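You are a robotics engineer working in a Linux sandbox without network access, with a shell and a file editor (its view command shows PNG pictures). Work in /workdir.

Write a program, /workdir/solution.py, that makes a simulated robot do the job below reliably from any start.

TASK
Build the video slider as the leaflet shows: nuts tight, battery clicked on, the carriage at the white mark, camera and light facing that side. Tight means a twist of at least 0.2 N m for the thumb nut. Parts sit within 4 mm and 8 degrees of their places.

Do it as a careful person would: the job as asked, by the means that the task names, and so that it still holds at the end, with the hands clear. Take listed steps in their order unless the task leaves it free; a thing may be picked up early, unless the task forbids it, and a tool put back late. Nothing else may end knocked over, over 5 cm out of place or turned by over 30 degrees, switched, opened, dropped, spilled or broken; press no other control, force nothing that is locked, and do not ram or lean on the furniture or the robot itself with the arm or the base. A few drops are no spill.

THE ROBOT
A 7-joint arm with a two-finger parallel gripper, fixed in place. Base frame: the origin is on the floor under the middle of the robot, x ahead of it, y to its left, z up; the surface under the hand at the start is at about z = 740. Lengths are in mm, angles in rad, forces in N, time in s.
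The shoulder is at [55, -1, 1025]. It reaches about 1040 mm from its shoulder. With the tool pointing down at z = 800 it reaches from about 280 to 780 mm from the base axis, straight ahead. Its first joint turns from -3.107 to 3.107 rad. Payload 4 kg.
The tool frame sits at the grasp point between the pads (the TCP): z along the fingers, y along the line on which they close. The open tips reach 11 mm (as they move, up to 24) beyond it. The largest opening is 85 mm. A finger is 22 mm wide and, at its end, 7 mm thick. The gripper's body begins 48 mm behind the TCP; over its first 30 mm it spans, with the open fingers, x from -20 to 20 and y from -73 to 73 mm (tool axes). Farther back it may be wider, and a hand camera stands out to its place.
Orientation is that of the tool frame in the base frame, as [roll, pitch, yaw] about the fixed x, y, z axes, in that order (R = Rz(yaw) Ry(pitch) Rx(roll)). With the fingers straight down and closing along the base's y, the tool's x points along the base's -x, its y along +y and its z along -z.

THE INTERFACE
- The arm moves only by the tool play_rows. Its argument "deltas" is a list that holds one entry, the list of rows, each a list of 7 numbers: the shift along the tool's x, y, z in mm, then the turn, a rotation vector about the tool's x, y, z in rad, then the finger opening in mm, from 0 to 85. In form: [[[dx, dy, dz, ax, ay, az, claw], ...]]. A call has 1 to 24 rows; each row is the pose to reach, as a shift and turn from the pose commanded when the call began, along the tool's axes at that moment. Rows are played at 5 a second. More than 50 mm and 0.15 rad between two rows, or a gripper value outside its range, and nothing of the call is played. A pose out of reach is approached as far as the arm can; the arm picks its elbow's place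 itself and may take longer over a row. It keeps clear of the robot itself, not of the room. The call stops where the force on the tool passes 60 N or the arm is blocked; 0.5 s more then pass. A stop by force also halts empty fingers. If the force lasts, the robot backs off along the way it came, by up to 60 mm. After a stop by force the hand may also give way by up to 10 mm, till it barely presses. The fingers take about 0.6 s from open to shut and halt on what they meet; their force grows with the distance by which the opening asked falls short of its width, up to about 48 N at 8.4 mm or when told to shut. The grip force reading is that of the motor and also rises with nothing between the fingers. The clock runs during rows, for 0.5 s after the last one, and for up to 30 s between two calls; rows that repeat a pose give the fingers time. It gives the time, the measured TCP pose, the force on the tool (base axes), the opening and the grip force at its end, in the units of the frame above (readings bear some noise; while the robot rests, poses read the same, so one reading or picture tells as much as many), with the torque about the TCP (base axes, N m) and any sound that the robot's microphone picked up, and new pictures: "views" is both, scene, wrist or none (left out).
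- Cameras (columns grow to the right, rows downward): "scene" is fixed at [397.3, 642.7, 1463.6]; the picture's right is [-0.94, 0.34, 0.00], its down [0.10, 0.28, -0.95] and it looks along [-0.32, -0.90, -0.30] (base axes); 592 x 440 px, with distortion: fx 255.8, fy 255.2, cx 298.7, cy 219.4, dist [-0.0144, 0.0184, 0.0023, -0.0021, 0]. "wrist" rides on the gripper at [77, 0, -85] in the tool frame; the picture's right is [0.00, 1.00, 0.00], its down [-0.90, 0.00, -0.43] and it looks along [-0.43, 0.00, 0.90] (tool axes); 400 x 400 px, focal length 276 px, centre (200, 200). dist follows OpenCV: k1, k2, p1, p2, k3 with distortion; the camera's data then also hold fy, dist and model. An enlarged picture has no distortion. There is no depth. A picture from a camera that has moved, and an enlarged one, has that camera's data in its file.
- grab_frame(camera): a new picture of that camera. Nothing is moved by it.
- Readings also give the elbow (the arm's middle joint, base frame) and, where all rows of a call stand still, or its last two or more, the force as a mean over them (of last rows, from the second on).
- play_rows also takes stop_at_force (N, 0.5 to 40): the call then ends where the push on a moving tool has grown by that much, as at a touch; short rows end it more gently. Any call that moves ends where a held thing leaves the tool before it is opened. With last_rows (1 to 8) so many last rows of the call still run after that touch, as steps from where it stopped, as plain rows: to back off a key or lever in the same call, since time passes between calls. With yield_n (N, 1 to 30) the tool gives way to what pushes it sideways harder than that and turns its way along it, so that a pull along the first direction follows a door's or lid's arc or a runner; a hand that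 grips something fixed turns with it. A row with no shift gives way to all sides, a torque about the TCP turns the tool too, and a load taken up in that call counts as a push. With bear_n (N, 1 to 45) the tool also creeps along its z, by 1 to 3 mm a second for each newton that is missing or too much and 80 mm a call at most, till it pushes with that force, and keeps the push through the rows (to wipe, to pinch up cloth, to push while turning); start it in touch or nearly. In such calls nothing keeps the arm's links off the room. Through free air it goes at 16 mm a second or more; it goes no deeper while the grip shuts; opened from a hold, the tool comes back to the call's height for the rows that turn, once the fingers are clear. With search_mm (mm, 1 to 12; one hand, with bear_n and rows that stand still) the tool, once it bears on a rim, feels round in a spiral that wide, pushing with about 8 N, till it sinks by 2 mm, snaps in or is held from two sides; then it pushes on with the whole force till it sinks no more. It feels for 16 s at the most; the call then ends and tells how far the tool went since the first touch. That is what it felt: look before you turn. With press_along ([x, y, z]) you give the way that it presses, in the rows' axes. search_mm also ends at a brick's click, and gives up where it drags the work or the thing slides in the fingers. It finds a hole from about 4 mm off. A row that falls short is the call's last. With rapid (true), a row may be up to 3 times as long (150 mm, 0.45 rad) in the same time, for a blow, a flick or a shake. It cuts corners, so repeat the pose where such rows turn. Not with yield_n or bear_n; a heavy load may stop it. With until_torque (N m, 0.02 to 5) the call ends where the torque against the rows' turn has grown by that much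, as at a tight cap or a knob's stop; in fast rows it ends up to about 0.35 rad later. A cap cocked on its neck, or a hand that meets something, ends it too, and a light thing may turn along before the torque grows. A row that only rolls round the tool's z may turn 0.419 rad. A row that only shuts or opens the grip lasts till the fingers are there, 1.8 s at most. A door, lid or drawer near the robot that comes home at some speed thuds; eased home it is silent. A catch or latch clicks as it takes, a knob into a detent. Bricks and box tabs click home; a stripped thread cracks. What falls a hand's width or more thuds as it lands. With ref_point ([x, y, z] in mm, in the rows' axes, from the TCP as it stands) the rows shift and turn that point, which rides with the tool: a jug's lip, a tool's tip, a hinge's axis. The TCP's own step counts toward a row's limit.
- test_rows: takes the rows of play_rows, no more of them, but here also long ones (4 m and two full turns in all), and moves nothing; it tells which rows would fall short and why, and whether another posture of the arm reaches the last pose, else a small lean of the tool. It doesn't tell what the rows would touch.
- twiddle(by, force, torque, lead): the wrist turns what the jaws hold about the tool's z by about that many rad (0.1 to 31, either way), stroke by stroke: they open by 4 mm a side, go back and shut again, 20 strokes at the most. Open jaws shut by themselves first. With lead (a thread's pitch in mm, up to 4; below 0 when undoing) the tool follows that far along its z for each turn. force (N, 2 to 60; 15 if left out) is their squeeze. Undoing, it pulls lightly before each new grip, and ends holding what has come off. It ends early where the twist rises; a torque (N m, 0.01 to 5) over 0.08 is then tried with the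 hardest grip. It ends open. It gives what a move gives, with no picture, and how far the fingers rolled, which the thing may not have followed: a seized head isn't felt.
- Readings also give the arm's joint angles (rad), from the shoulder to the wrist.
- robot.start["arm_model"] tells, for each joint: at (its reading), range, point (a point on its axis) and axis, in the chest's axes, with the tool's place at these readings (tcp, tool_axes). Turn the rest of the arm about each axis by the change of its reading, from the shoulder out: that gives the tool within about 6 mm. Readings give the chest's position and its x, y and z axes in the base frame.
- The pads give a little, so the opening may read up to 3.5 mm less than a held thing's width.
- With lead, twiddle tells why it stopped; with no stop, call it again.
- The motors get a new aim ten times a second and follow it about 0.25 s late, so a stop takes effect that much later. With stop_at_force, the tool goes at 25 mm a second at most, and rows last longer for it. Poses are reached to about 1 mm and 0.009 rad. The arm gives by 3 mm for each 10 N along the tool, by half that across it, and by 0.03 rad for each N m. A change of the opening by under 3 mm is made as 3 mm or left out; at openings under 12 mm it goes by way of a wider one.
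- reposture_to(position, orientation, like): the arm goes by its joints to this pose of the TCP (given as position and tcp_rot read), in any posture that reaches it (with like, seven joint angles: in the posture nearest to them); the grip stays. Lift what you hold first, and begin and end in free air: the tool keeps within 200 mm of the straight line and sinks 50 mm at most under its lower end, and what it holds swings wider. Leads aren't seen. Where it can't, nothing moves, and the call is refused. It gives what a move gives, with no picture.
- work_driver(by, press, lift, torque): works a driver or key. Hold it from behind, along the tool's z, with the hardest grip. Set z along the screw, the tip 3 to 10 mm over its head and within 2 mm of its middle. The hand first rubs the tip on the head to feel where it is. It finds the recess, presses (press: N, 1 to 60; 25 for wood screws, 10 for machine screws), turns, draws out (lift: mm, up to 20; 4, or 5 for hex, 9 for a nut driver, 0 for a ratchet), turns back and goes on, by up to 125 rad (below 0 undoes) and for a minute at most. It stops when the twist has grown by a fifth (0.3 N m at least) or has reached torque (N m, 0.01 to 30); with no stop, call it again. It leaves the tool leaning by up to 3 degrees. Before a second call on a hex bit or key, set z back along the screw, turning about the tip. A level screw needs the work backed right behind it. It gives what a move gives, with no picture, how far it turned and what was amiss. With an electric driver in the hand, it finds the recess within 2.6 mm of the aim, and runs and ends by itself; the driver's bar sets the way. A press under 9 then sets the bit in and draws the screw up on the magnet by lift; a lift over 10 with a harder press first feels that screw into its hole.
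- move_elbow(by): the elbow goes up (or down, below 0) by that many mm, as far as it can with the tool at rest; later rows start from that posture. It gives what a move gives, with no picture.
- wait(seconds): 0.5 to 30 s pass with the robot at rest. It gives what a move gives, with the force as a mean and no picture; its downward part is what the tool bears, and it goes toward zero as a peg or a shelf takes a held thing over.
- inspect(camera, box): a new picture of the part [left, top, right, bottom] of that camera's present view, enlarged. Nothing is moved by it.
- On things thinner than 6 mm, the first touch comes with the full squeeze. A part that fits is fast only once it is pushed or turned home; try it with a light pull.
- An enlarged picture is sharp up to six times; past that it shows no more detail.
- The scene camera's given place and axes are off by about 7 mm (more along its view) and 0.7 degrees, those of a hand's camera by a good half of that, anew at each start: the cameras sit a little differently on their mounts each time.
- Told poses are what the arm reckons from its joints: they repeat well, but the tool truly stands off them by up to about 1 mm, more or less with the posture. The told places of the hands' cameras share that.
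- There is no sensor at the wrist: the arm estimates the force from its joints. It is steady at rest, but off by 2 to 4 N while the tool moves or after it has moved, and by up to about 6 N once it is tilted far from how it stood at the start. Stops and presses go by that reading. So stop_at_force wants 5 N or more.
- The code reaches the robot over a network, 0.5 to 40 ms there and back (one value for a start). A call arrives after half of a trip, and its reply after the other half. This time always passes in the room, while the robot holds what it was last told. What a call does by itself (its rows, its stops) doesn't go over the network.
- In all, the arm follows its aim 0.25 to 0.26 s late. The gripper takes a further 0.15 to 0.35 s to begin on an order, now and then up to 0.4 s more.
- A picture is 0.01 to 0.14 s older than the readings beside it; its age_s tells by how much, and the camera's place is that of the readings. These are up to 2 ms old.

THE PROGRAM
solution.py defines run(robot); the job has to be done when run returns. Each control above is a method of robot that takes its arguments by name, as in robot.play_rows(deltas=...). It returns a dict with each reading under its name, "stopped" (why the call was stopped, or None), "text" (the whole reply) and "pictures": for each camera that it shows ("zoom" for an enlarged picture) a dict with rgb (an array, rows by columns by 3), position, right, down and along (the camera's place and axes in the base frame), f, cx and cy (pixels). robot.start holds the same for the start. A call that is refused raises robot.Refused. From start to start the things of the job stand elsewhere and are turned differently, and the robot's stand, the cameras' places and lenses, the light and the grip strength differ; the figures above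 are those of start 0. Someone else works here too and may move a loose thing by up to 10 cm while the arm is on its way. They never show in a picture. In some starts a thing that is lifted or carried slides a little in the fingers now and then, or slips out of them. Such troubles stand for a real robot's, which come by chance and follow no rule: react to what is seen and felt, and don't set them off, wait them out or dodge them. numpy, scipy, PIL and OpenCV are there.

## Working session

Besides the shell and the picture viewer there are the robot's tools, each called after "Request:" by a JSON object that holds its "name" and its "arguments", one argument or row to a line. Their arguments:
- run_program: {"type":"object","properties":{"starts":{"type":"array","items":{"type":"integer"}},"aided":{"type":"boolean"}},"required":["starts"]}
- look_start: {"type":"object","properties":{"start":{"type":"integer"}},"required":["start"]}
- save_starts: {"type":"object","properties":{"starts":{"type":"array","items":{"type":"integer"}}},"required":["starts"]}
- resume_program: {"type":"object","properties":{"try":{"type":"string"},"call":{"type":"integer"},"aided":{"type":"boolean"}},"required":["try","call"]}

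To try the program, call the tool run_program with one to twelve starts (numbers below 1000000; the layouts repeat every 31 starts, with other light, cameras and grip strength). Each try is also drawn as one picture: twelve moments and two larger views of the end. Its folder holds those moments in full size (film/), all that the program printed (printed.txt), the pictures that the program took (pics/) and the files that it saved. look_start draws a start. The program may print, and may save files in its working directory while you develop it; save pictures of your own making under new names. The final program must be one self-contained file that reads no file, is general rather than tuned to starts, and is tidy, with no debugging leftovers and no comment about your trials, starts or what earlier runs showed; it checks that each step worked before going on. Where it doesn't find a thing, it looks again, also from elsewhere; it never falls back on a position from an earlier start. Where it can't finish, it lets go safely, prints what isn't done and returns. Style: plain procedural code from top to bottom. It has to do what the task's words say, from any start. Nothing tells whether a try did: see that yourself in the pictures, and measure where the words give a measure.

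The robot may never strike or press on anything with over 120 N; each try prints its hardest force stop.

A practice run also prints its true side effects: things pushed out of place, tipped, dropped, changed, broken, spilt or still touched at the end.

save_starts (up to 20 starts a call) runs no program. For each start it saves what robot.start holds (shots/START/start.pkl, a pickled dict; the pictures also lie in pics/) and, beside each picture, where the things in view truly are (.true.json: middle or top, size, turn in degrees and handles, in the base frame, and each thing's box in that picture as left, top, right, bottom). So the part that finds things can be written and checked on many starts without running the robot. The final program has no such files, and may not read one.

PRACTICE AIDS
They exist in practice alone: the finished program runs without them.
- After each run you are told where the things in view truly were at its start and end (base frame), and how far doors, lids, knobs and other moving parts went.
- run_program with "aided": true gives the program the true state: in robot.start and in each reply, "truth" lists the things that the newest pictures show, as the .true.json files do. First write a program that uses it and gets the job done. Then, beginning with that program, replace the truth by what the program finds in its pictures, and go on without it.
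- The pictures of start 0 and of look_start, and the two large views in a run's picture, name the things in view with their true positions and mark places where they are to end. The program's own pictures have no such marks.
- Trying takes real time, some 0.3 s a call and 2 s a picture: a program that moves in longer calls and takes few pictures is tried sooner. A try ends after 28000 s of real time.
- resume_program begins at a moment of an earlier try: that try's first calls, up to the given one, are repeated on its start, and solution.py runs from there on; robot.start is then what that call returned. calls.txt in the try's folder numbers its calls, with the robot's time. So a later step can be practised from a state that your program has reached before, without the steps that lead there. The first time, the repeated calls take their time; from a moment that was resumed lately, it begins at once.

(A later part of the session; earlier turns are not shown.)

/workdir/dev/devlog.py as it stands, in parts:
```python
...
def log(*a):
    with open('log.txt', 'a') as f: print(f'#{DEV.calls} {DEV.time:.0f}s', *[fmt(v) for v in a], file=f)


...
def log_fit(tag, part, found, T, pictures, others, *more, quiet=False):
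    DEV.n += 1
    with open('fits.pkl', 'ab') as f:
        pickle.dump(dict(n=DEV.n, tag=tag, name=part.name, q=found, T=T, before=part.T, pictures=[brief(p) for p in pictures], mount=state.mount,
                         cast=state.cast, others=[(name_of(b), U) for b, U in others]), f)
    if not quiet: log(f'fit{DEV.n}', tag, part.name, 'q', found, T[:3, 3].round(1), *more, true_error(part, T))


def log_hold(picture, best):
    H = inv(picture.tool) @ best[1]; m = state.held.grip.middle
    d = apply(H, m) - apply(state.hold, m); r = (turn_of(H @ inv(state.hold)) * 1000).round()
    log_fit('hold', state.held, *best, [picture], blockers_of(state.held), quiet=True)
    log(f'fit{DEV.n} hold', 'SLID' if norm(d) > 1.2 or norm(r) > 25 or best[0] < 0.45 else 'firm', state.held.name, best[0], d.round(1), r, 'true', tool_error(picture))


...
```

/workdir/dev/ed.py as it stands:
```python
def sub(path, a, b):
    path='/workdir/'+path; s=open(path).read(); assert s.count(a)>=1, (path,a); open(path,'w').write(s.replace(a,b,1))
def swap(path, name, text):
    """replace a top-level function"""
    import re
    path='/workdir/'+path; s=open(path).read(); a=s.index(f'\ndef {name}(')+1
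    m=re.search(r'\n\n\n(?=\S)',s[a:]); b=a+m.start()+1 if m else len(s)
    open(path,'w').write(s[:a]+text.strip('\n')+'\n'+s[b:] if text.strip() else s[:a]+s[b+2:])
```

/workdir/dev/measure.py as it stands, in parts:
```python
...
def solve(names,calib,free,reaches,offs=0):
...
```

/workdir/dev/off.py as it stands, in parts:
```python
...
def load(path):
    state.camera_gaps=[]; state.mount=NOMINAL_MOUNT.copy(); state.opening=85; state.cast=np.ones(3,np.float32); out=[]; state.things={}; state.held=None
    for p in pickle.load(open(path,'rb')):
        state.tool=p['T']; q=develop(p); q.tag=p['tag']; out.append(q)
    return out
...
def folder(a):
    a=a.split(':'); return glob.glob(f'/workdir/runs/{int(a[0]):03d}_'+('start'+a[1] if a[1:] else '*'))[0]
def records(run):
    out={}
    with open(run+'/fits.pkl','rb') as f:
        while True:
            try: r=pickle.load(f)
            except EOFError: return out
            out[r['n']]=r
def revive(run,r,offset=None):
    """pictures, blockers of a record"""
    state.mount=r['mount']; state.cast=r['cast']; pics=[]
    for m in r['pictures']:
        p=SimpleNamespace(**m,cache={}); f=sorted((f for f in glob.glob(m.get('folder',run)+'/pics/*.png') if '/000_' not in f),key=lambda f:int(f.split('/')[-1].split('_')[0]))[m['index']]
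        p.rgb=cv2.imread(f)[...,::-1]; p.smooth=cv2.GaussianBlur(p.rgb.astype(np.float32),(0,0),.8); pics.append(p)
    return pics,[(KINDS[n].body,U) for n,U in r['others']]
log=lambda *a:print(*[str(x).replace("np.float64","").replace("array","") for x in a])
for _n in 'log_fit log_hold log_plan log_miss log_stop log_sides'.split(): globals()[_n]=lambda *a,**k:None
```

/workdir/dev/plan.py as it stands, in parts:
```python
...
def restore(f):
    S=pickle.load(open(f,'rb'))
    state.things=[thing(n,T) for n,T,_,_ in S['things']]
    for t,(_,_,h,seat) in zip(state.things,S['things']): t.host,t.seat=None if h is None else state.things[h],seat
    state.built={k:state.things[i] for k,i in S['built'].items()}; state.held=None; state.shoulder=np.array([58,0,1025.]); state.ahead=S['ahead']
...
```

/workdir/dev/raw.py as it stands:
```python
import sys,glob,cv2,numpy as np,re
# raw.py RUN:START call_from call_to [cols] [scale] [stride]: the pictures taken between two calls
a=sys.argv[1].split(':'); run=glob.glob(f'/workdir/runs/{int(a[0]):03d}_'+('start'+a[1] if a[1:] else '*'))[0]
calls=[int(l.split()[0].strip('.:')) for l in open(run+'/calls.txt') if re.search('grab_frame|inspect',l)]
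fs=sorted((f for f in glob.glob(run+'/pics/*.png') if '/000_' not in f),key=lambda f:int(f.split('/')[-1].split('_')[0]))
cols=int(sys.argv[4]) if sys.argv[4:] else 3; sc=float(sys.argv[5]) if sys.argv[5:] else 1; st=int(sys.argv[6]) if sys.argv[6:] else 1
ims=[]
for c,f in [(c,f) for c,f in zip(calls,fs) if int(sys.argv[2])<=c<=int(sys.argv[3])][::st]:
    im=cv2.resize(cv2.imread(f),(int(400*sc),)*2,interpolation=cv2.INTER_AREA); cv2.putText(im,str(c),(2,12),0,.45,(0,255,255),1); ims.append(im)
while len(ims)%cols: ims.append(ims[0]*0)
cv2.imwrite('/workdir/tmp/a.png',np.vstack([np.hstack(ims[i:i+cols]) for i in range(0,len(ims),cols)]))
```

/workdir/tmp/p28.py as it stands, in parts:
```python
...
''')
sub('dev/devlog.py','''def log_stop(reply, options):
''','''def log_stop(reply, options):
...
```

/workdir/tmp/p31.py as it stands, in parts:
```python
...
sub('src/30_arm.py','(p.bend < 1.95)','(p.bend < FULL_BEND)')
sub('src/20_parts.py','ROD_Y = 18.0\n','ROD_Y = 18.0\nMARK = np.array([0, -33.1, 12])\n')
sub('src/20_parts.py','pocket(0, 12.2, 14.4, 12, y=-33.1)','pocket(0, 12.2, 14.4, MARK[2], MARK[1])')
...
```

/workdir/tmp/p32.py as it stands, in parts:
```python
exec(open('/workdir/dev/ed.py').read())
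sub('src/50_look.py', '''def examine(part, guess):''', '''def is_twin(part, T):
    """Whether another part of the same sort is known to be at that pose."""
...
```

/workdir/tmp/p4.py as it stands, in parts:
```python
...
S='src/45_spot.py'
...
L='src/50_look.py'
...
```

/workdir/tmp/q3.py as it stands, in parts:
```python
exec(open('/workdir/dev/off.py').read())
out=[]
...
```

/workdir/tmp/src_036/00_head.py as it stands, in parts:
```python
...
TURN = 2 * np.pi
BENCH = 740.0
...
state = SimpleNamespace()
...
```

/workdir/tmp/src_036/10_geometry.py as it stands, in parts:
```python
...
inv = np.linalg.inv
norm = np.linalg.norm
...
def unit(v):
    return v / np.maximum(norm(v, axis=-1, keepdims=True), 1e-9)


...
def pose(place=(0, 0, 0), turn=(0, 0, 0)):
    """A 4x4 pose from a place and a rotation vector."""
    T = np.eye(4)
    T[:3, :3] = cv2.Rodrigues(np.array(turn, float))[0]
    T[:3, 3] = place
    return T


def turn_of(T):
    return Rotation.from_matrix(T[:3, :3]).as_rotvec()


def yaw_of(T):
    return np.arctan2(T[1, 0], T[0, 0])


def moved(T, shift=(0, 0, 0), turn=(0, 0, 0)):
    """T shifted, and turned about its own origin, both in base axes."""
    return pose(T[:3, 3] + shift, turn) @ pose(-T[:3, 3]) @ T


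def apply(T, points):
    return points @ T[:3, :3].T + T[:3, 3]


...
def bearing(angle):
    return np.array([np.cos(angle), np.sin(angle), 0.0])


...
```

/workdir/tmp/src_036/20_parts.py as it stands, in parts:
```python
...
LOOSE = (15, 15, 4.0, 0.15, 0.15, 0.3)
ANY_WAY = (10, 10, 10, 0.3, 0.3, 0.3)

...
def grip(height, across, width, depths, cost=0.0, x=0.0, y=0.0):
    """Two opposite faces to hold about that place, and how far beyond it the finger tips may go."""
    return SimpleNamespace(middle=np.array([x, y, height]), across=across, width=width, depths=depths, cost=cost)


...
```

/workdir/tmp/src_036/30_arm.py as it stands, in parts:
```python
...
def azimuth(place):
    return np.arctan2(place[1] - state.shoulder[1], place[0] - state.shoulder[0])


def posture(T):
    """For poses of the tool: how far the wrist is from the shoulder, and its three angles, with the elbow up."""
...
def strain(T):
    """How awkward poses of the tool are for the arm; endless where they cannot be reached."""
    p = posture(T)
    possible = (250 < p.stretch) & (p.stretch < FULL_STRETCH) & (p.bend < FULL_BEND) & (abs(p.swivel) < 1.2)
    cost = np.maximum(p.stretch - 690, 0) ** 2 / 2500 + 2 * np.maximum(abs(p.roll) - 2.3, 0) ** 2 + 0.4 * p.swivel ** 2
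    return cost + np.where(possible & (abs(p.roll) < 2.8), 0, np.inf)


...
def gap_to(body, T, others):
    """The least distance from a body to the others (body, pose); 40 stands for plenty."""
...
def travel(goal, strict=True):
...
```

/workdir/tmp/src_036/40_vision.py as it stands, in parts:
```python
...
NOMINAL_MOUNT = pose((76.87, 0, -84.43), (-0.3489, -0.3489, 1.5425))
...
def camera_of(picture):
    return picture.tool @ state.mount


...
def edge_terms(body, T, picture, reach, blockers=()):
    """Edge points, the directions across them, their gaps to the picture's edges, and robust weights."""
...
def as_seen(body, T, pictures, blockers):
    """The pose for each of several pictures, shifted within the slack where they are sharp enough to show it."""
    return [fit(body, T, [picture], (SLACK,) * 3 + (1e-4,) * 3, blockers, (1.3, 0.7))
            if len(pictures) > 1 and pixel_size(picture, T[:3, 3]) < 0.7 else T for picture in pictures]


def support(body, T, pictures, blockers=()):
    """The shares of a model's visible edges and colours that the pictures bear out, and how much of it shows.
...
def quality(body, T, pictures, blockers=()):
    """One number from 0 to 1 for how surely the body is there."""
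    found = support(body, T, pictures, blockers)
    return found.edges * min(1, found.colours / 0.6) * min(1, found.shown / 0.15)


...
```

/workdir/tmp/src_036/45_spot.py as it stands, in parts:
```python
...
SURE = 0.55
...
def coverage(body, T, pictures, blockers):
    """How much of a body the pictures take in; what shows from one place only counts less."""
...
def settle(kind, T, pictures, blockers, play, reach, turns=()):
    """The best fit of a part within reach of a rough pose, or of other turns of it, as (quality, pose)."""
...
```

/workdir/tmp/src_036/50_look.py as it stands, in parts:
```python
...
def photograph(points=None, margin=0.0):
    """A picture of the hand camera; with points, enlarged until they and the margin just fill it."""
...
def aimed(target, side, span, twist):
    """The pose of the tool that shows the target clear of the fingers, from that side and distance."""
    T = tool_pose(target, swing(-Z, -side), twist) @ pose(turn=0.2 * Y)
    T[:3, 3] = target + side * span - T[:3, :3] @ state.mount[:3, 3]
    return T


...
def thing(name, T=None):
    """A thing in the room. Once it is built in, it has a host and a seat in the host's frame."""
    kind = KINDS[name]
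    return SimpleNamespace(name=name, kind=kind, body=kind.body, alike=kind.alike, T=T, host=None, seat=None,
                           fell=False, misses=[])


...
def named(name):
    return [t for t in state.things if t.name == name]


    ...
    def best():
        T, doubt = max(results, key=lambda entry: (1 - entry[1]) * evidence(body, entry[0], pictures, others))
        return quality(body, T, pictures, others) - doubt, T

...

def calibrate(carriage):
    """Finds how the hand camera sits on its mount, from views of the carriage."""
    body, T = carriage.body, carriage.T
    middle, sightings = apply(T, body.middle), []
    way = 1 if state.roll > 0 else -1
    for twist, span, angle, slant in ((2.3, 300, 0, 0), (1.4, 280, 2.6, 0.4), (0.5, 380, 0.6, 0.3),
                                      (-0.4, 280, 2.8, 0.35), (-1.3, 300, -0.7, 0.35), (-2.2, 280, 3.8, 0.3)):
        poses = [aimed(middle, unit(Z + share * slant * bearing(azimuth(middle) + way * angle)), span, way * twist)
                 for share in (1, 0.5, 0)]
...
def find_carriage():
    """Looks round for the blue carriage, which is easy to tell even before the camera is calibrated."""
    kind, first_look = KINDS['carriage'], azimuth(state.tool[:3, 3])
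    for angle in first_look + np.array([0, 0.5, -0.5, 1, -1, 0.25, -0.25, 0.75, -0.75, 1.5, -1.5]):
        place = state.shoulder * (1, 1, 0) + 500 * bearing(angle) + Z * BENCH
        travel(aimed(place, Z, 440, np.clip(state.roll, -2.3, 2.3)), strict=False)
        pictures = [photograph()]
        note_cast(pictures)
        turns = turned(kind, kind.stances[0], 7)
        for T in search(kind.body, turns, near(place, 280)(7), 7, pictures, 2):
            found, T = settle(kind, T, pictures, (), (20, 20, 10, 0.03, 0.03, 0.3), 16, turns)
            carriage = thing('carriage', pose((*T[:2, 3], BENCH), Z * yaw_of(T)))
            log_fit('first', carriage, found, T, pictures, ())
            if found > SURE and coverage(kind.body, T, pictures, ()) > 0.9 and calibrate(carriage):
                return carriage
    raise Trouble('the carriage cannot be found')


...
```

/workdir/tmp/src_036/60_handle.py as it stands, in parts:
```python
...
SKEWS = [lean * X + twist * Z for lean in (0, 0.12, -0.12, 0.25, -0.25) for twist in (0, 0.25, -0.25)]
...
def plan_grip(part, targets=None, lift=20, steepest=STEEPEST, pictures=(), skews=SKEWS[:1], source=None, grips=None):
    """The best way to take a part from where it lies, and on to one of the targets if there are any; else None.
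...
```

```bash
cd /workdir && cat > tmp/p33.py <<'EOF'
exec(open('/workdir/dev/ed.py').read())
swap('src/50_look.py', 'calibrate', '''
def fit_mount(body, T, sightings):
    """Notes the mount of the camera with which sightings (picture, pose) of one body agree best. Gives its pose."""
    stiffness = np.diag(1 / np.square([20, 20, 0.3, 0.002, 0.002, 0.3, 4, 4, 6, 0.01, 0.01, 0.01]))
    start, middle, off = pose((*T[:2, 3], BENCH), Z * yaw_of(T)), apply(T, body.middle), inv(NOMINAL_MOUNT) @ state.mount
    sightings = [(picture, inv(camera_of(picture)) @ U) for picture, U in sightings]
    T, change = start, np.array([*np.zeros(6), *off[:3, 3], *turn_of(off)])
    for _ in range(3):
        normal, pull = stiffness.copy(), -stiffness @ change
        for picture, sighting in sightings:
            camera = camera_of(picture)
            seen, across, gap, weight = edge_terms(body, camera @ sighting, picture, 0.7)
            points = apply(T @ inv(camera @ sighting), seen)
            slopes = np.hstack([across, np.cross(points - middle - change[:3], across), -across @ camera[:3, :3],
                                -np.cross(points - camera[:3, 3], across) @ camera[:3, :3]])
            normal += slopes.T @ (slopes * weight[:, None])
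            pull += slopes.T @ (weight * (gap + ((seen - points) * across).sum(axis=1)))
        change += np.linalg.solve(normal, pull)
        T = pose(middle + change[:3], change[3:6]) @ pose(-middle) @ start
        state.mount = NOMINAL_MOUNT @ pose(change[6:9], change[9:])
    return T


def calibrate(carriage, pictures):
    """Finds how the hand camera sits on its mount, from views of the carriage. Tells whether they bear it out."""
    kind, body = carriage.kind, carriage.body
    for heights, reach in (((0, 9, -9), 24), ((0,), 9), ((0,), 6)):
        fits = [max((settle(kind, moved(carriage.T, h * Z), [picture], (), ROUGH, reach) for h in heights), key=first)
                for picture in pictures]
        enough = np.median([found for found, _ in fits]) - 0.1
        carriage.T = fit_mount(body, carriage.T, [(p, T) for p, (found, T) in zip(pictures, fits) if found > enough])
        log('sightings', [found for found, _ in fits])
    qualities = [quality(body, T, [p]) for p, T in zip(pictures, as_seen(body, carriage.T, pictures, ()))]
    log_mount(carriage, pictures, qualities)
    return sum(found > 0.7 for found in qualities) >= 4


def views_round(part):
    """Pictures of a part from all sides, with the hand twisted and tilted differently in each."""
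    middle, pictures = apply(part.T, part.body.middle), []
    way = 1 if state.roll > 0 else -1
    for twist, span, angle, slant in ((2.3, 300, 0, 0), (1.4, 280, 2.6, 0.4), (0.5, 380, 0.6, 0.3),
                                      (-0.4, 280, 2.8, 0.35), (-1.3, 300, -0.7, 0.35), (-2.2, 280, 3.8, 0.3)):
        poses = [aimed(middle, unit(Z + share * slant * bearing(azimuth(middle) + way * angle)), span, way * twist)
                 for share in (1, 0.5, 0)]
        travel(next((T for T in poses if strain(T) < 2), poses[-1]), strict=False)
        pictures.append(photograph(apply(part.T, part.body.cloud), 20))
    return pictures
''')
sub('src/50_look.py', '''            if found > SURE and coverage(kind.body, T, pictures, ()) > 0.9 and calibrate(carriage):
                return carriage''', '''            whole = found > SURE and coverage(kind.body, T, pictures, ()) > 0.9
            if whole and calibrate(carriage, views_round(carriage)):
                return carriage''')
sub('src/50_look.py', "settle(kind, T, pictures, (), (20, 20, 10, 0.03, 0.03, 0.3), 16, turns)", "settle(kind, T, pictures, (), ROUGH, 16, turns)")
sub('src/20_parts.py', "ANY_WAY = ", "ROUGH = (18, 18, 10, 0.03, 0.03, 0.25)\nANY_WAY = ")
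sub('dev/devlog.py', "def log_hold(", '''def log_mount(carriage, pictures, qualities):
    off = inv(NOMINAL_MOUNT) @ state.mount
    for p, q in zip(pictures, qualities): log_fit('calibrate', carriage, q, carriage.T, [p], (), quiet=True)
    log('mount', off[:3, 3], turn_of(off) * 1000, 'cast', state.cast, qualities)


def log_hold(''')
sub('dev/off.py', "log_stop log_sides", "log_stop log_sides log_mount")
EOF
python3 tmp/p33.py && cat > dev/t8.py <<'EOF'
"""calibration offline: t8.py SIGMA RUN:START ..."""
exec(open('/workdir/dev/off.py').read())
NOM=NOMINAL_MOUNT.copy(); rng=np.random.default_rng(1); sg=float(sys.argv[1])
for a in sys.argv[2:]:
    run=folder(a); R=records(run); rs=[r for r in R.values() if r['tag']=='calibrate'][:6]
    pics=[revive(run,r)[0][0] for r in rs]; old=inv(NOM)@next(r for r in R.values() if r['tag']=='overview')['mount']
    out=[]
    for k in range(3 if sg else 1):
        if k: 
            d=unit(rng.normal(size=6))*sg*np.array([2.7,2.7,5,.005,.005,.005]); NOMINAL_MOUNT=ref@inv(pose(d[:3],d[3:]))
        else: NOMINAL_MOUNT=NOM
        state.mount=NOMINAL_MOUNT; c=thing('carriage',rs[0]['before']); L=[]; log=lambda *x:L.append(np.array(x[1])); Q=[]; log_mount=lambda c,p,q:Q.extend(q)
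        t0=time.process_time(); ok=calibrate(c,pics); off=inv(NOM)@state.mount
        if not k:
            ref=state.mount
            print(a,ok,off[:3,3].round(1),(turn_of(off)*1000).round(),'old',old[:3,3].round(1),(turn_of(old)*1000).round(),'first',L[0],'end',np.array(Q),f'{time.process_time()-t0:.0f}s',flush=True)
        else:
            e=inv(ref)@state.mount; print('    ',ok,d[:3].round(),(d[3:]*1000).round(),'err',e[:3,3].round(1),(turn_of(e)*1000).round(),'first',L[0],'end',np.array(Q),flush=True)
EOF
OMP_NUM_THREADS=1 python3 dev/t8.py 0 37:23 37:27 35:106 35:110 26:62 26:63 32:134 32:74 32:94 26:74 18:13 20:41 34:172 34:233 34:225 34:97
```

```text
37:23 True [-0.7 -0.6 12.4] [-7. -1.  5.] old [-7.2  0.8 10.5] [-4. 22. 14.] first [0.98 0.97 0.63 0.97 0.84 0.96] end [1.   0.97 0.62 0.97 0.84 0.96] 6s
37:27 True [2.6 2.4 5.7] [ 4. -9. -1.] old [2.6 2.3 5.7] [ 3. -9. -2.] first [0.97 0.95 0.91 0.97 0.9  0.96] end [0.99 0.96 0.91 0.97 0.9  0.96] 5s
35:106 True [ 1.1  0.  12.8] [ 8.  4. -4.] old [ 1.3  1.1 12.2] [10.  3. -2.] first [0.99 0.96 0.97 0.97 0.96 0.98] end [0.99 0.96 0.96 0.97 0.95 0.98] 5s
35:110 True [-1.5 -3.8 -2.9] [-2. -2.  4.] old [-1.8 -3.8 -2.9] [-2. -1.  4.] first [0.98 0.96 0.64 0.95 0.94 0.97] end [0.98 0.96 0.65 0.95 0.93 0.97] 5s
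26:62 True [ 2.9  2.1 10.1] [-1.  0.  3.] old [2.9 2.3 9.9] [-1.  0.  4.] first [0.98 0.97 0.95 0.97 0.95 0.98] end [0.98 0.97 0.94 0.97 0.95 0.98] 5s
26:63 True [  0.2   4.3 -10. ] [-0. -5. -2.] old [  0.6   4.  -10. ] [-1. -7. -1.] first [0.97 0.95 0.94 0.97 0.9  0.95] end [0.97 0.95 0.94 0.89 0.88 0.95] 5s
32:134 False [-4.7 -0.7 -3.9] [-5. -5.  1.] old [-4.7 -0.5 -3.8] [-5. -5.  1.] first [0.3  0.96 0.08 0.89 0.69 0.98] end [0.27 0.96 0.08 0.87 0.7  0.98] 5s
32:74 False [1.1 1.3 0.3] [ 1. -2. -1.] old [0.8 1.7 0.4] [ 3. -0. -2.] first [0.64 0.97 0.15 0.21 0.7  0.98] end [0.61 0.96 0.09 0.22 0.71 0.97] 5s
32:94 True [-0.3 -2.8  4.6] [-0.  1. -4.] old [-0.7 -2.7  4.6] [ 0.  3. -7.] first [0.55 0.98 0.97 0.97 0.47 0.96] end [0.53 0.98 0.96 0.97 0.45 0.96] 5s
26:74 True [-0.4  1.6  0.2] [ 2.  4. -1.] old [-0.5  1.7  0.3] [ 3.  5. -4.] first [0.98 0.95 0.65 0.97 0.89 0.97] end [0.98 0.95 0.51 0.98 0.86 0.97] 5s
18:13 True [0.3 4.2 8.7] [ -3. -10.  -4.] old [-0.7  4.3  7.2] [-4. -7.  4.] first [0.99 0.97 0.96 0.98 0.94 0.99] end [0.99 0.96 0.96 0.99 0.92 0.99] 5s
20:41 True [3.1 1.1 2.2] [ 2.  4. -2.] old [3.2 1.2 2.2] [ 3.  4. -2.] first [0.99 0.96 0.51 0.98 0.96 0.99] end [0.99 0.96 0.49 0.98 0.92 0.98] 5s
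34:172 True [-2.5  3.4  8.4] [ 2. -2. -1.] old [-2.7  3.6  8.4] [ 3. -1. -2.] first [1.   0.96 0.93 0.97 0.94 0.97] end [0.99 0.97 0.93 0.97 0.94 0.98] 6s
34:233 True [ 2.6  1.3 -4.1] [ 7. -4. -0.] old [ 2.4  1.1 -4.1] [ 6. -3. -1.] first [0.97 0.95 0.92 0.95 0.94 0.96] end [0.99 0.95 0.91 0.95 0.94 0.96] 5s
34:225 True [ 2.4 -0.3 -4.3] [ 3.  3. -0.] old [ 2.6 -0.6 -4.4] [2. 2. 1.] first [0.98 0.92 0.92 0.95 0.93 0.97] end [0.98 0.93 0.92 0.96 0.92 0.96] 5s
34:97 True [-0.   0.3 -6.9] [ 2.  4. -0.] old [-0.   0.3 -6.9] [ 2.  4. -1.] first [0.98 0.95 0.95 0.97 0.86 0.96] end [0.98 0.95 0.95 0.96 0.85 0.96] 5s
```

```bash
cd /workdir && cat > tmp/p34.py <<'EOF'
exec(open('/workdir/dev/ed.py').read())
swap('src/50_look.py', 'calibrate', '''
def calibrate(carriage, pictures):
    """Finds how the hand camera sits on its mount, from views of the carriage. Tells whether they bear it out."""
    def matches(poses):
        return np.array([support(body, T, [picture]).edges for picture, T in zip(pictures, poses)])

    kind, body = carriage.kind, carriage.body
    for heights, reach in (((0, 9, -9), 24), ((0,), 9), ((0,), 6)):
        poses = [max((settle(kind, moved(carriage.T, h * Z), [picture], (), ROUGH, reach) for h in heights), key=first)[1]
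                 for picture in pictures]
        found = matches(poses)
        good = np.flatnonzero(found > np.median(found) - 0.1)
        carriage.T = fit_mount(body, carriage.T, [(pictures[k], poses[k]) for k in good])
        log('sightings', found)
    found = matches(as_seen(body, carriage.T, pictures, ()))
    log_mount(carriage, pictures, found)
    return (found > 0.7).sum() >= 4
''')
EOF
python3 tmp/p34.py
(OMP_NUM_THREADS=1 python3 dev/t8.py 4.5 37:23 37:27 35:106 35:110 26:62 26:63 32:134 32:74 > tmp/o1.txt &  OMP_NUM_THREADS=1 python3 dev/t8.py 6 32:94 26:74 18:13 20:41 34:172 34:233 34:225 34:97 > tmp/o2.txt; wait); cat tmp/o1.txt tmp/o2.txt
```

```text
37:23 True [-1.   0.  12.4] [-5. -0.  4.] old [-7.2  0.8 10.5] [-4. 22. 14.] first [0.98 0.97 0.92 0.97 0.9  0.96] end [0.99 0.97 0.92 0.97 0.91 0.96] 6s
     True [2. 5. 4.] [-15.  11.   5.] err [0.1 0.  0. ] [ 0. -0.  1.] first [0.98 0.97 0.92 0.97 0.9  0.96] end [0.99 0.97 0.91 0.97 0.91 0.96]
     True [-6.  7.  8.] [ 6.  1. 11.] err [ 0.1 -0.2 -0. ] [-1.  1. -4.] first [1.   0.97 0.91 0.98 0.91 0.96] end [0.99 0.97 0.91 0.97 0.91 0.96]
37:27 True [2.6 2.4 5.7] [ 4. -9. -1.] old [2.6 2.3 5.7] [ 3. -9. -2.] first [0.97 0.95 0.91 0.97 0.9  0.96] end [0.99 0.96 0.91 0.97 0.9  0.96] 5s
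     True [ -8.  -2. -10.] [12.  1. -6.] err [ 0.6 -0.2  0.1] [-1. -4.  6.] first [0.99 0.95 0.9  0.97 0.9  0.96] end [0.99 0.95 0.91 0.97 0.9  0.96]
     True [-5. -2.  0.] [-3. 16. 12.] err [ 0.6 -0.1  0.1] [-0. -2. -2.] first [0.98 0.95 0.92 0.97 0.89 0.97] end [0.99 0.95 0.91 0.97 0.9  0.96]
35:106 True [ 1.1  0.  12.8] [ 8.  4. -4.] old [ 1.3  1.1 12.2] [10.  3. -2.] first [0.99 0.96 0.97 0.97 0.96 0.98] end [0.99 0.96 0.96 0.97 0.95 0.98] 5s
     True [-10.  -7.  -1.] [-3.  1.  1.] err [0.1 0.1 0.1] [ 1.  0. -3.] first [0.98 0.96 0.97 0.97 0.95 0.99] end [0.99 0.96 0.96 0.97 0.95 0.98]
     True [ 8. -4. -3.] [14.  4.  5.] err [-0.1  0.   0. ] [ 0.  1. -4.] first [0.98 0.96 0.97 0.97 0.95 0.98] end [0.99 0.96 0.96 0.97 0.95 0.98]
35:110 True [-1.3 -4.  -3. ] [-3. -3.  5.] old [-1.8 -3.8 -2.9] [-2. -1.  4.] first [0.98 0.96 0.93 0.95 0.94 0.97] end [0.98 0.96 0.93 0.95 0.93 0.97] 5s
     True [-3. -9.  2.] [  1. -12.  -7.] err [-0.  0.  0.] [ 0. -1.  5.] first [0.98 0.96 0.94 0.95 0.94 0.97] end [0.98 0.95 0.93 0.95 0.93 0.97]
     True [ -1. -11.  -2.] [  2.   1. -11.] err [0.1 0.  0. ] [ 0. -3.  9.] first [0.97 0.95 0.92 0.94 0.94 0.97] end [0.98 0.94 0.93 0.95 0.93 0.97]
26:62 True [ 2.9  2.1 10.1] [-1.  0.  3.] old [2.9 2.3 9.9] [-1.  0.  4.] first [0.98 0.97 0.95 0.97 0.95 0.98] end [0.98 0.97 0.94 0.97 0.95 0.98] 5s
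     True [4. 7. 4.] [-11.  10.  -7.] err [ 0.  -0.1 -0.1] [-0. -2.  6.] first [0.98 0.96 0.94 0.97 0.95 0.97] end [0.98 0.97 0.93 0.97 0.95 0.97]
     True [ 5. -6. 10.] [ -0. -13.  -3.] err [-0.2 -0.  -0.1] [-0.  0.  2.] first [0.98 0.96 0.95 0.97 0.95 0.97] end [0.99 0.97 0.94 0.97 0.95 0.98]
26:63 True [  0.2   4.3 -10. ] [-0. -5. -2.] old [  0.6   4.  -10. ] [-1. -7. -1.] first [0.97 0.95 0.94 0.97 0.9  0.95] end [0.97 0.95 0.94 0.89 0.88 0.95] 5s
     True [  0.   2. -14.] [-16.   3.  -7.] err [-0.1  0.1  0. ] [ 0. -1.  5.] first [0.97 0.95 0.94 0.92 0.9  0.95] end [0.97 0.95 0.94 0.89 0.89 0.95]
     True [  1.   4. -17.] [ 3. 12. -3.] err [ 0. -0. -0.] [-0. -1.  4.] first [0.98 0.95 0.95 0.96 0.89 0.95] end [0.97 0.95 0.94 0.89 0.89 0.95]
32:134 True [-5.   0.8 -3.8] [-0. -5.  5.] old [-4.7 -0.5 -3.8] [-5. -5.  1.] first [0.87 0.96 0.37 0.98 0.89 0.98] end [0.98 0.96 0.95 0.98 0.9  0.98] 5s
     True [-5.  4.  3.] [ 10.  -4. -16.] err [ 0.4 -0.3 -0.1] [-0. -4. 11.] first [0.98 0.96 0.37 0.98 0.87 0.97] end [0.98 0.96 0.95 0.97 0.91 0.98]
     True [-1. -2.  8.] [  2. -17. -12.] err [ 0.9 -0.5  0. ] [-1. -5.  9.] first [0.98 0.96 0.39 0.97 0.81 0.97] end [0.98 0.96 0.95 0.98 0.91 0.97]
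32:74 True [-0.2  1.4  0.2] [ 1.  4. -2.] old [0.8 1.7 0.4] [ 3. -0. -2.] first [0.98 0.97 0.97 0.97 0.88 0.98] end [1.   0.97 0.96 0.97 0.85 0.97] 4s
     True [  7.   6. -10.] [-0.  7.  7.] err [ 0.7 -0.3  0.2] [-1. -2. -3.] first [0.99 0.97 0.9  0.97 0.9  0.97] end [1.   0.96 0.97 0.97 0.86 0.97]
     True [ 4.  1. -1.] [ -2.   9. -19.] err [ 0.9 -0.2  0.2] [-0. -7. 13.] first [0.98 0.96 0.97 0.97 0.83 0.97] end [1.   0.97 0.96 0.97 0.86 0.97]
32:94 True [-0.  -3.4  3.9] [-3.  0. -6.] old [-0.7 -2.7  4.6] [ 0.  3. -7.] first [0.99 0.98 0.97 0.97 0.91 0.96] end [0.98 0.98 0.96 0.97 0.89 0.96] 6s
     True [3. 7. 5.] [-21.  14.   7.] err [0.5 0.3 0. ] [ 1. -1. -2.] first [0.97 0.98 0.95 0.98 0.91 0.96] end [0.98 0.97 0.96 0.97 0.89 0.96]
     True [-8.  9. 10.] [ 8.  1. 15.] err [-0.1 -0.1 -0.1] [ -0.   3. -11.] first [0.97 0.98 0.95 0.96 0.91 0.96] end [0.98 0.98 0.96 0.97 0.89 0.96]
26:74 True [-0.6  1.8  0.3] [ 3.  6. -4.] old [-0.5  1.7  0.3] [ 3.  5. -4.] first [0.98 0.95 0.97 0.97 0.89 0.97] end [0.98 0.95 0.97 0.98 0.86 0.97] 5s
     True [-11.  -2. -13.] [16.  1. -8.] err [ 0.1 -0.   0. ] [-0. -1.  2.] first [0.98 0.94 0.97 0.97 0.88 0.97] end [0.98 0.95 0.97 0.98 0.86 0.97]
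     True [-7. -2.  0.] [-4. 21. 16.] err [ 0.7 -0.   0.1] [-0. -0. -8.] first [0.98 0.95 0.95 0.97 0.9  0.97] end [0.98 0.96 0.97 0.98 0.85 0.97]
18:13 True [0.3 4.2 8.7] [ -3. -10.  -4.] old [-0.7  4.3  7.2] [-4. -7.  4.] first [0.99 0.97 0.96 0.98 0.94 0.99] end [0.99 0.96 0.96 0.99 0.92 0.99] 5s
     True [-13.  -9.  -2.] [-4.  2.  2.] err [-0.3  0.5  0.1] [ 2.  2. -4.] first [0.99 0.97 0.96 0.99 0.92 0.99] end [0.99 0.97 0.96 0.99 0.93 0.99]
     True [10. -5. -3.] [19.  6.  6.] err [-0.5  0.3  0. ] [ 1.  3. -5.] first [1.   0.97 0.96 0.99 0.94 0.99] end [0.99 0.97 0.96 0.99 0.93 0.99]
20:41 True [3.2 1.8 2.2] [ 4.  4. -1.] old [3.2 1.2 2.2] [ 3.  4. -2.] first [0.99 0.96 0.94 0.98 0.96 0.99] end [0.99 0.96 0.95 0.98 0.95 0.98] 5s
     True [ -4. -12.   2.] [  1. -16.  -9.] err [-0.2  0.  -0.1] [-0. -0.  4.] first [0.99 0.96 0.95 0.98 0.96 0.98] end [0.99 0.96 0.94 0.98 0.96 0.98]
     True [ -1. -14.  -3.] [  3.   1. -14.] err [-0.1  0.1 -0.1] [ 0. -2.  9.] first [0.99 0.96 0.95 0.98 0.96 0.98] end [0.99 0.96 0.95 0.98 0.95 0.98]
34:172 True [-2.5  3.4  8.4] [ 2. -2. -1.] old [-2.7  3.6  8.4] [ 3. -1. -2.] first [1.   0.96 0.93 0.97 0.94 0.97] end [0.99 0.97 0.93 0.97 0.94 0.98] 5s
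     True [6. 9. 6.] [-15.  13.  -9.] err [-0.  0.  0.] [ 0. -2.  6.] first [1.   0.96 0.93 0.97 0.95 0.98] end [0.99 0.97 0.93 0.97 0.95 0.98]
     True [ 7. -8. 13.] [ -0. -18.  -4.] err [-0.3  0.1  0. ] [ 0.  1. -0.] first [0.99 0.97 0.93 0.97 0.94 0.98] end [0.99 0.97 0.93 0.97 0.94 0.98]
34:233 True [ 2.6  1.3 -4.1] [ 7. -4. -0.] old [ 2.4  1.1 -4.1] [ 6. -3. -1.] first [0.97 0.95 0.92 0.95 0.94 0.96] end [0.99 0.95 0.91 0.95 0.94 0.96] 5s
     True [  1.   3. -19.] [-21.   4.  -9.] err [0.1 0.2 0.1] [ 1. -2.  6.] first [0.98 0.95 0.91 0.95 0.94 0.89] end [0.99 0.95 0.91 0.95 0.94 0.96]
     True [  2.   6. -22.] [ 3. 16. -4.] err [ 0.2 -0.1  0. ] [-0. -2.  5.] first [0.96 0.95 0.83 0.79 0.74 0.75] end [0.99 0.95 0.91 0.95 0.94 0.96]
34:225 True [ 2.4 -0.3 -4.3] [ 3.  3. -0.] old [ 2.6 -0.6 -4.4] [2. 2. 1.] first [0.98 0.92 0.92 0.95 0.93 0.97] end [0.98 0.93 0.92 0.96 0.92 0.96] 5s
     True [-6.  6.  4.] [ 13.  -5. -21.] err [ 0.2 -0.1 -0. ] [-1. -3. 10.] first [0.98 0.92 0.93 0.96 0.93 0.96] end [0.98 0.91 0.92 0.96 0.92 0.96]
     True [-1. -3. 10.] [  3. -22. -16.] err [ 0.2 -0.2  0. ] [-1. -2.  6.] first [0.98 0.92 0.93 0.95 0.91 0.96] end [0.98 0.91 0.92 0.96 0.93 0.95]
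34:97 True [-0.   0.3 -6.9] [ 2.  4. -0.] old [-0.   0.3 -6.9] [ 2.  4. -1.] first [0.98 0.95 0.95 0.97 0.86 0.96] end [0.98 0.95 0.95 0.96 0.85 0.96] 4s
     True [ 10.   8. -13.] [-0.  9. 10.] err [ 0.8 -0.4  0. ] [-1. -2. -2.] first [0.96 0.95 0.95 0.96 0.85 0.96] end [0.98 0.95 0.94 0.97 0.84 0.96]
     True [ 5.  2. -1.] [ -3.  12. -25.] err [0.2 0.1 0.1] [ 0. -5. 18.] first [0.97 0.95 0.95 0.97 0.86 0.96] end [0.98 0.93 0.95 0.95 0.84 0.95]
```

```bash
cd /workdir && ls runs/037_start27/ && cat > tmp/q1.py <<'EOF'
__name__='x'
exec(open('/workdir/dev/plan.py').read())
f='/workdir/runs/037_start27/state_121.pkl'; restore(f); S=pickle.load(open(f,'rb')); state.work_area=S['extra']['work_area']
for t in state.things: print(t.name, None if t.T is None else (t.T[:3,3].round(), round(np.degrees(yaw_of(t.T)))))
part=max(named('clamp'),key=lambda t:t.T[0,3])
print('r',norm((part.T[:3,3]-state.shoulder)[:2]),'az',np.degrees(azimuth(part.T[:3,3])))
print([(t.name,round(gap_to(part.body,part.T,[(t.body,t.T)]))) for t in state.things if t is not part and gap_to(part.body,part.T,[(t.body,t.T)])<40])
def sh(w):
    if not w: return print('none')
    A=w.source@w.approach; print(w.grip.width,w.grip.middle,'tilt',np.arccos(-A[2,2]).round(2),'stretch',posture(A).stretch.round(),turn_of(inv(w.hold)@w.approach))
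sh(plan_grip(part)); sh(plan_grip(part,skews=SKEWS))
for t in list(state.things):
    if t is not part and norm(t.T[:3,3]-part.T[:3,3])<320:
        T,t.T=t.T,None; print('without',t.name,end=' '); sh(plan_grip(part,skews=SKEWS)); t.T=T
keep=state.things; state.things=[part]; print('alone'); sh(plan_grip(part)); sh(plan_grip(part,skews=SKEWS))
EOF
OMP_NUM_THREADS=1 python3 tmp/q1.py; python3 dev/raw.py 36:27 255 330 6 0.5
```

```text
calls.txt
film
film.png
fits.pkl
log.txt
pics
printed.txt
solution.py
state_115.pkl
state_121.pkl
carriage (array([ 480., -286.,  740.]), -132)
base (array([ 545., -368.,  740.]), -135)
leaflet (array([ 644., -432.,  743.]), -136)
leaflet (array([ 118., -982.,  743.]), -135)
stand (array([ 213., -413.,  740.]), -124)
rod (array([ 381., -192.,  759.]), 49)
rod (array([ 530., -480.,  747.]), 47)
windscreen (array([ 104., -470.,  739.]), 25)
riser (array([ 653., -157.,  739.]), 26)
drive (array([ 350., -553.,  740.]), 96)
battery (array([ 351., -486.,  740.]), 30)
level (array([ 711., -321.,  740.]), 7)
clamp (array([637.,   5., 740.]), 56)
clamp (array([ 891., -297.,  740.]), 84)
camera (array([ 359., -396.,  740.]), 110)
light (array([ 265., -595.,  740.]), -165)
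saddle (array([ 694., -106.,  740.]), 62)
saddle (array([589., -93., 740.]), 148)
microphone (array([ 159., -570.,  740.]), 66)
nut (array([ 841., -244.,  740.]), -5)
nut (array([ 725., -204.,  740.]), 25)
post (array([ 255., -401.,  745.]), 55)
post (array([ 221., -454.,  744.]), 54)
filter (array([ 173., -420.,  741.]), 56)
rack (array([ 399., -207.,  740.]), 49)
r 884.5727913899467 az -19.61011048771883
[('leaflet', 34), ('nut', 23)]
none
none
without leaflet 24 [0.  0.  9.5] tilt 0.65 stretch 689.0 [0. 0. 0.]
without riser none
without level none
without saddle none
without nut none
without nut none
alone
24 [0.  0.  9.5] tilt 0.65 stretch 689.0 [0. 0. 0.]
24 [0.  0.  9.5] tilt 0.65 stretch 689.0 [0. 0. 0.]
```

View /workdir/tmp/a.png

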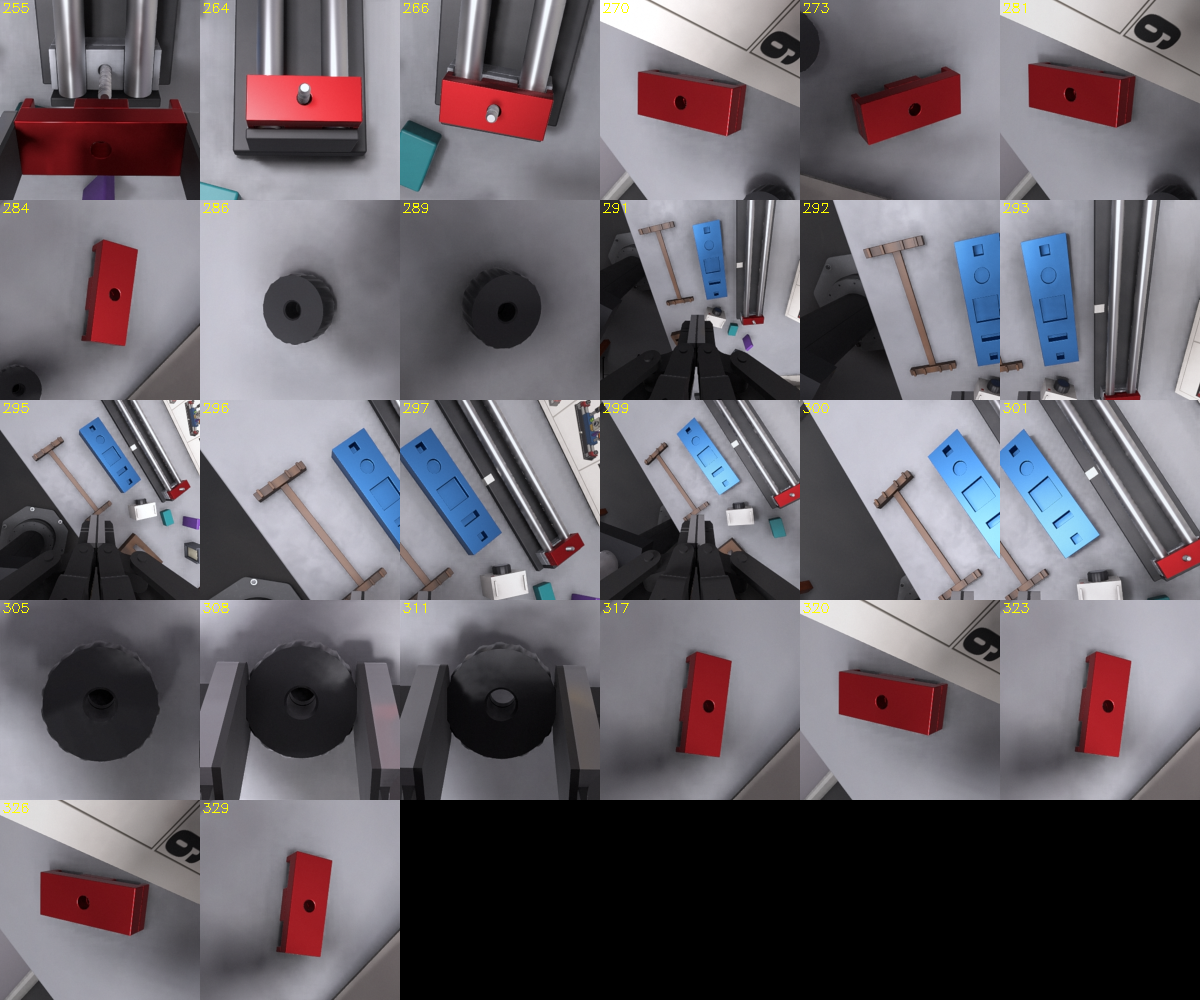

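```bash
cd /workdir; grep -h "NUDGED\| nudge " runs/035_*/log.txt | cut -c1-140; cat >> tmp/q1.py <<'EOF'
state.things=keep
for a in (-.75,-.5,-.35,-.25,.25,.35,.5,.75):
    print('yaw',a,end=' '); sh(plan_grip(part,source=moved(part.T,turn=a*Z)))
nut=max(named('nut'),key=lambda t:t.T[0,3]); nut.T=None
for a in (-.75,-.5,-.35,-.25,-.12,.25,.35,.5,.75):
    print('no nut, yaw',a,end=' '); sh(plan_grip(part,source=moved(part.T,turn=a*Z)))
for d in (20,40):
  for a in np.arange(8)*TURN/8:
    t0=time.time(); print('no nut, shift',(d*bearing(a)).round(),end=' '); sh(plan_grip(part,source=moved(part.T,d*bearing(a))))
print(time.time()-t0)
EOF
OMP_NUM_THREADS=1 python3 tmp/q1.py | tail -34; cat dev/mc.py
```

```text
#119 241s nudge rod [19.9 1.96 0] 15.41 26.29 True
#144 310s NUDGED rod True [15.05 3.47 0.56] [0 -0 1]
#150 331s nudge clamp [17.64 -9.43 0] 17.97 25.63 True
#178 385s NUDGED clamp True [17.45 -8.6 0.04] [0 0 1]
#122 247s nudge clamp [9.43 17.64 0] 14.29 27.26 True
#135 274s NUDGED clamp True [8.94 16.46 0.24] [-0 0 1]
#139 282s nudge saddle [-17.64 -9.43 0] 25.76 28.04 True
#153 314s NUDGED saddle True [-17.51 -8.46 0.1] [-0 -0 1]
#117 238s nudge clamp [-12.69 -15.46 0] 16.89 35.51 True
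#132 277s NUDGED clamp True [-12.19 -15.39 0.09] [-0 0 1]
#138 294s nudge clamp [9.43 17.64 0] 21.41 32.83 True
#153 330s NUDGED clamp True [8.9 16.2 0.09] [0 0 1]
#124 271s nudge rod [-15.46 12.69 0] 12.86 26.21 True
#164 377s NUDGED rod True [21.2 -107.83 12.11] [-0 -0 1]
#168 388s nudge carriage [19.9 1.96 0] 16.93 29.09 True
#177 408s NUDGED carriage True [7.42 1.88 -0.03] [0 0 1]
#242 559s nudge rod [12.69 -15.46 0] -0.60 -0.59 False
#273 658s nudge rod [12.69 -15.46 0] -0.64 -0.48 False
#322 788s nudge rod [-9.43 17.64 0] -0.58 -0.58 False
#367 904s nudge rod [12.69 -15.46 0] -0.54 -0.38 False
#410 1011s nudge rod [-15.46 12.69 0] -0.63 -0.63 False
#453 1120s nudge rod [12.69 -15.46 0] -0.50 -0.42 False
#496 1232s nudge rod [-17.64 9.43 0] -0.52 -0.47 False
#539 1341s nudge rod [12.69 -15.46 0] -0.47 -0.38 False
#582 1450s nudge rod [12.69 -15.46 0] -0.44 -0.43 False
#625 1558s nudge rod [12.69 -15.46 0] -0.60 -0.52 False
#672 1677s nudge rod [12.69 -15.46 0] -0.57 -0.47 False
#715 1786s nudge rod [12.69 -15.46 0] -0.52 -0.42 False
#762 1907s nudge rod [12.69 -15.46 0] -0.60 -0.42 False
#805 2017s nudge rod [12.69 -15.46 0] -0.51 -0.35 False
#848 2126s nudge rod [12.69 -15.46 0] -0.48 -0.43 False
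#891 2236s nudge rod [-17.64 9.43 0] -0.46 -0.46 False
#934 2345s nudge rod [12.69 -15.46 0] -0.63 -0.49 False
#977 2454s nudge rod [-17.64 9.43 0] -0.40 -0.40 False
#1010 2552s nudge rod [12.69 -15.46 0] -0.54 -0.46 False
#1070 2689s nudge rod [-15.46 12.69 0] -0.52 -0.48 False
#1113 2798s nudge rod [12.69 -15.46 0] -0.52 -0.44 False
#1156 2907s nudge rod [12.69 -15.46 0] -0.53 -0.50 False
#1199 3016s nudge rod [12.69 -15.46 0] -0.55 -0.43 False
#1242 3128s nudge rod [12.69 -15.46 0] -0.52 -0.38 False
#124 265s nudge rod [-15.46 12.69 0] 9.92 23.21 True
#142 318s NUDGED rod True [-4.42 2.43 -0.2] [0 -0 1]
#147 332s nudge battery [-19.14 -5.81 0] 16.80 40.00 True
#163 370s NUDGED battery True [-18.54 -6.26 0.19] [0 0 1]
#123 258s nudge rod [-15.46 12.69 0] 19.67 34.18 True
#141 309s NUDGED rod True [-7.29 6.19 0.13] [-0 -0 1]
#145 319s nudge camera [19.9 1.96 0] 17.03 30.16 True
#160 356s NUDGED camera True [19.56 1.03 0.02] [-0 -0 1]
yaw -0.75 24 [ 0.  19.   9.5] tilt 0.65 stretch 699.0 [ 0. -0.  0.]
yaw -0.5 none
yaw -0.35 none
yaw -0.25 none
yaw 0.25 none
yaw 0.35 none
yaw 0.5 none
yaw 0.75 none
no nut, yaw -0.75 24 [ 0.  19.   9.5] tilt 0.65 stretch 699.0 [ 0. -0.  0.]
no nut, yaw -0.5 none
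no nut, yaw -0.35 none
no nut, yaw -0.25 none
no nut, yaw -0.12 none
no nut, yaw 0.25 none
no nut, yaw 0.35 none
no nut, yaw 0.5 none
no nut, yaw 0.75 none
no nut, shift [20.  0.  0.] none
no nut, shift [14. 14.  0.] none
no nut, shift [ 0. 20.  0.] none
no nut, shift [-14.  14.   0.] none
no nut, shift [-20.   0.   0.] none
no nut, shift [-14. -14.   0.] none
no nut, shift [ -0. -20.   0.] none
no nut, shift [ 14. -14.   0.] none
no nut, shift [40.  0.  0.] none
no nut, shift [28. 28.  0.] 24 [  0.  -19.    9.5] tilt 0.65 stretch 723.0 [0. 0. 0.]
no nut, shift [ 0. 40.  0.] 24 [  0.  -19.    9.5] tilt 0.52 stretch 728.0 [0. 0. 0.]
no nut, shift [-28.  28.   0.] none
no nut, shift [-40.   0.   0.] none
no nut, shift [-28. -28.   0.] none
no nut, shift [ -0. -40.   0.] none
no nut, shift [ 28. -28.   0.] none
0.20261836051940918
"""Monte-Carlo: can parts be gripped at the places seen in the layouts?"""
__name__='x'
exec(open('/workdir/dev/plan.py').read())
rng=np.random.default_rng(int(sys.argv[1])); from collections import Counter; C=Counter()
small=['saddle','clamp','nut','level','riser','drive','camera','light','microphone','battery','windscreen']
t0=time.time()
for run in sorted(glob.glob('/workdir/runs/01[678]_*')):
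    fs=sorted(glob.glob(run+'/state_*.pkl'),key=lambda f:int(f.split('_')[-1][:-4]))
    if len(fs)<21: continue
    restore(fs[0]); places=[t.T[:3,3] for t in state.things if t.name in small and t.T is not None]
    places=sorted(places,key=lambda p:-norm(p[:2]))[:5]
    for k,(title,job) in enumerate(STEPS.items()):
        if job.name not in small or title.startswith('left'): continue
        restore(fs[k]); part=[t for t in named(job.name) if t.host is None][0]
        state.things=[t for t in state.things if t is part or t.host is not None or t.name not in small]
        for _ in range(50):
            p=places[rng.integers(5)]+rng.normal(0,30,3)
            part.T=pose((*p[:2],BENCH),Z*rng.uniform(0,TURN))
            if gap_to(part.body,part.T,blockers_of(part))>18 and norm(p[:2]-(58,0))<930: break
        if plan_grip(part): C['ok']+=1; continue
        r='skew' if plan_grip(part,skews=SKEWS) else 'NONE'; C[r]+=1
        B=state.things[1].T; Lf=named('leaflet')[0].T
        print(run[-11:],title,r,'r',round(norm(p[:2]-(58,0))),'base',apply(inv(B),p)[:2].round(),'leaflet',apply(inv(pose(Lf[:3,3],Z*yaw_of(Lf))),p)[:2].round(),flush=True)
print(C,time.time()-t0)
```

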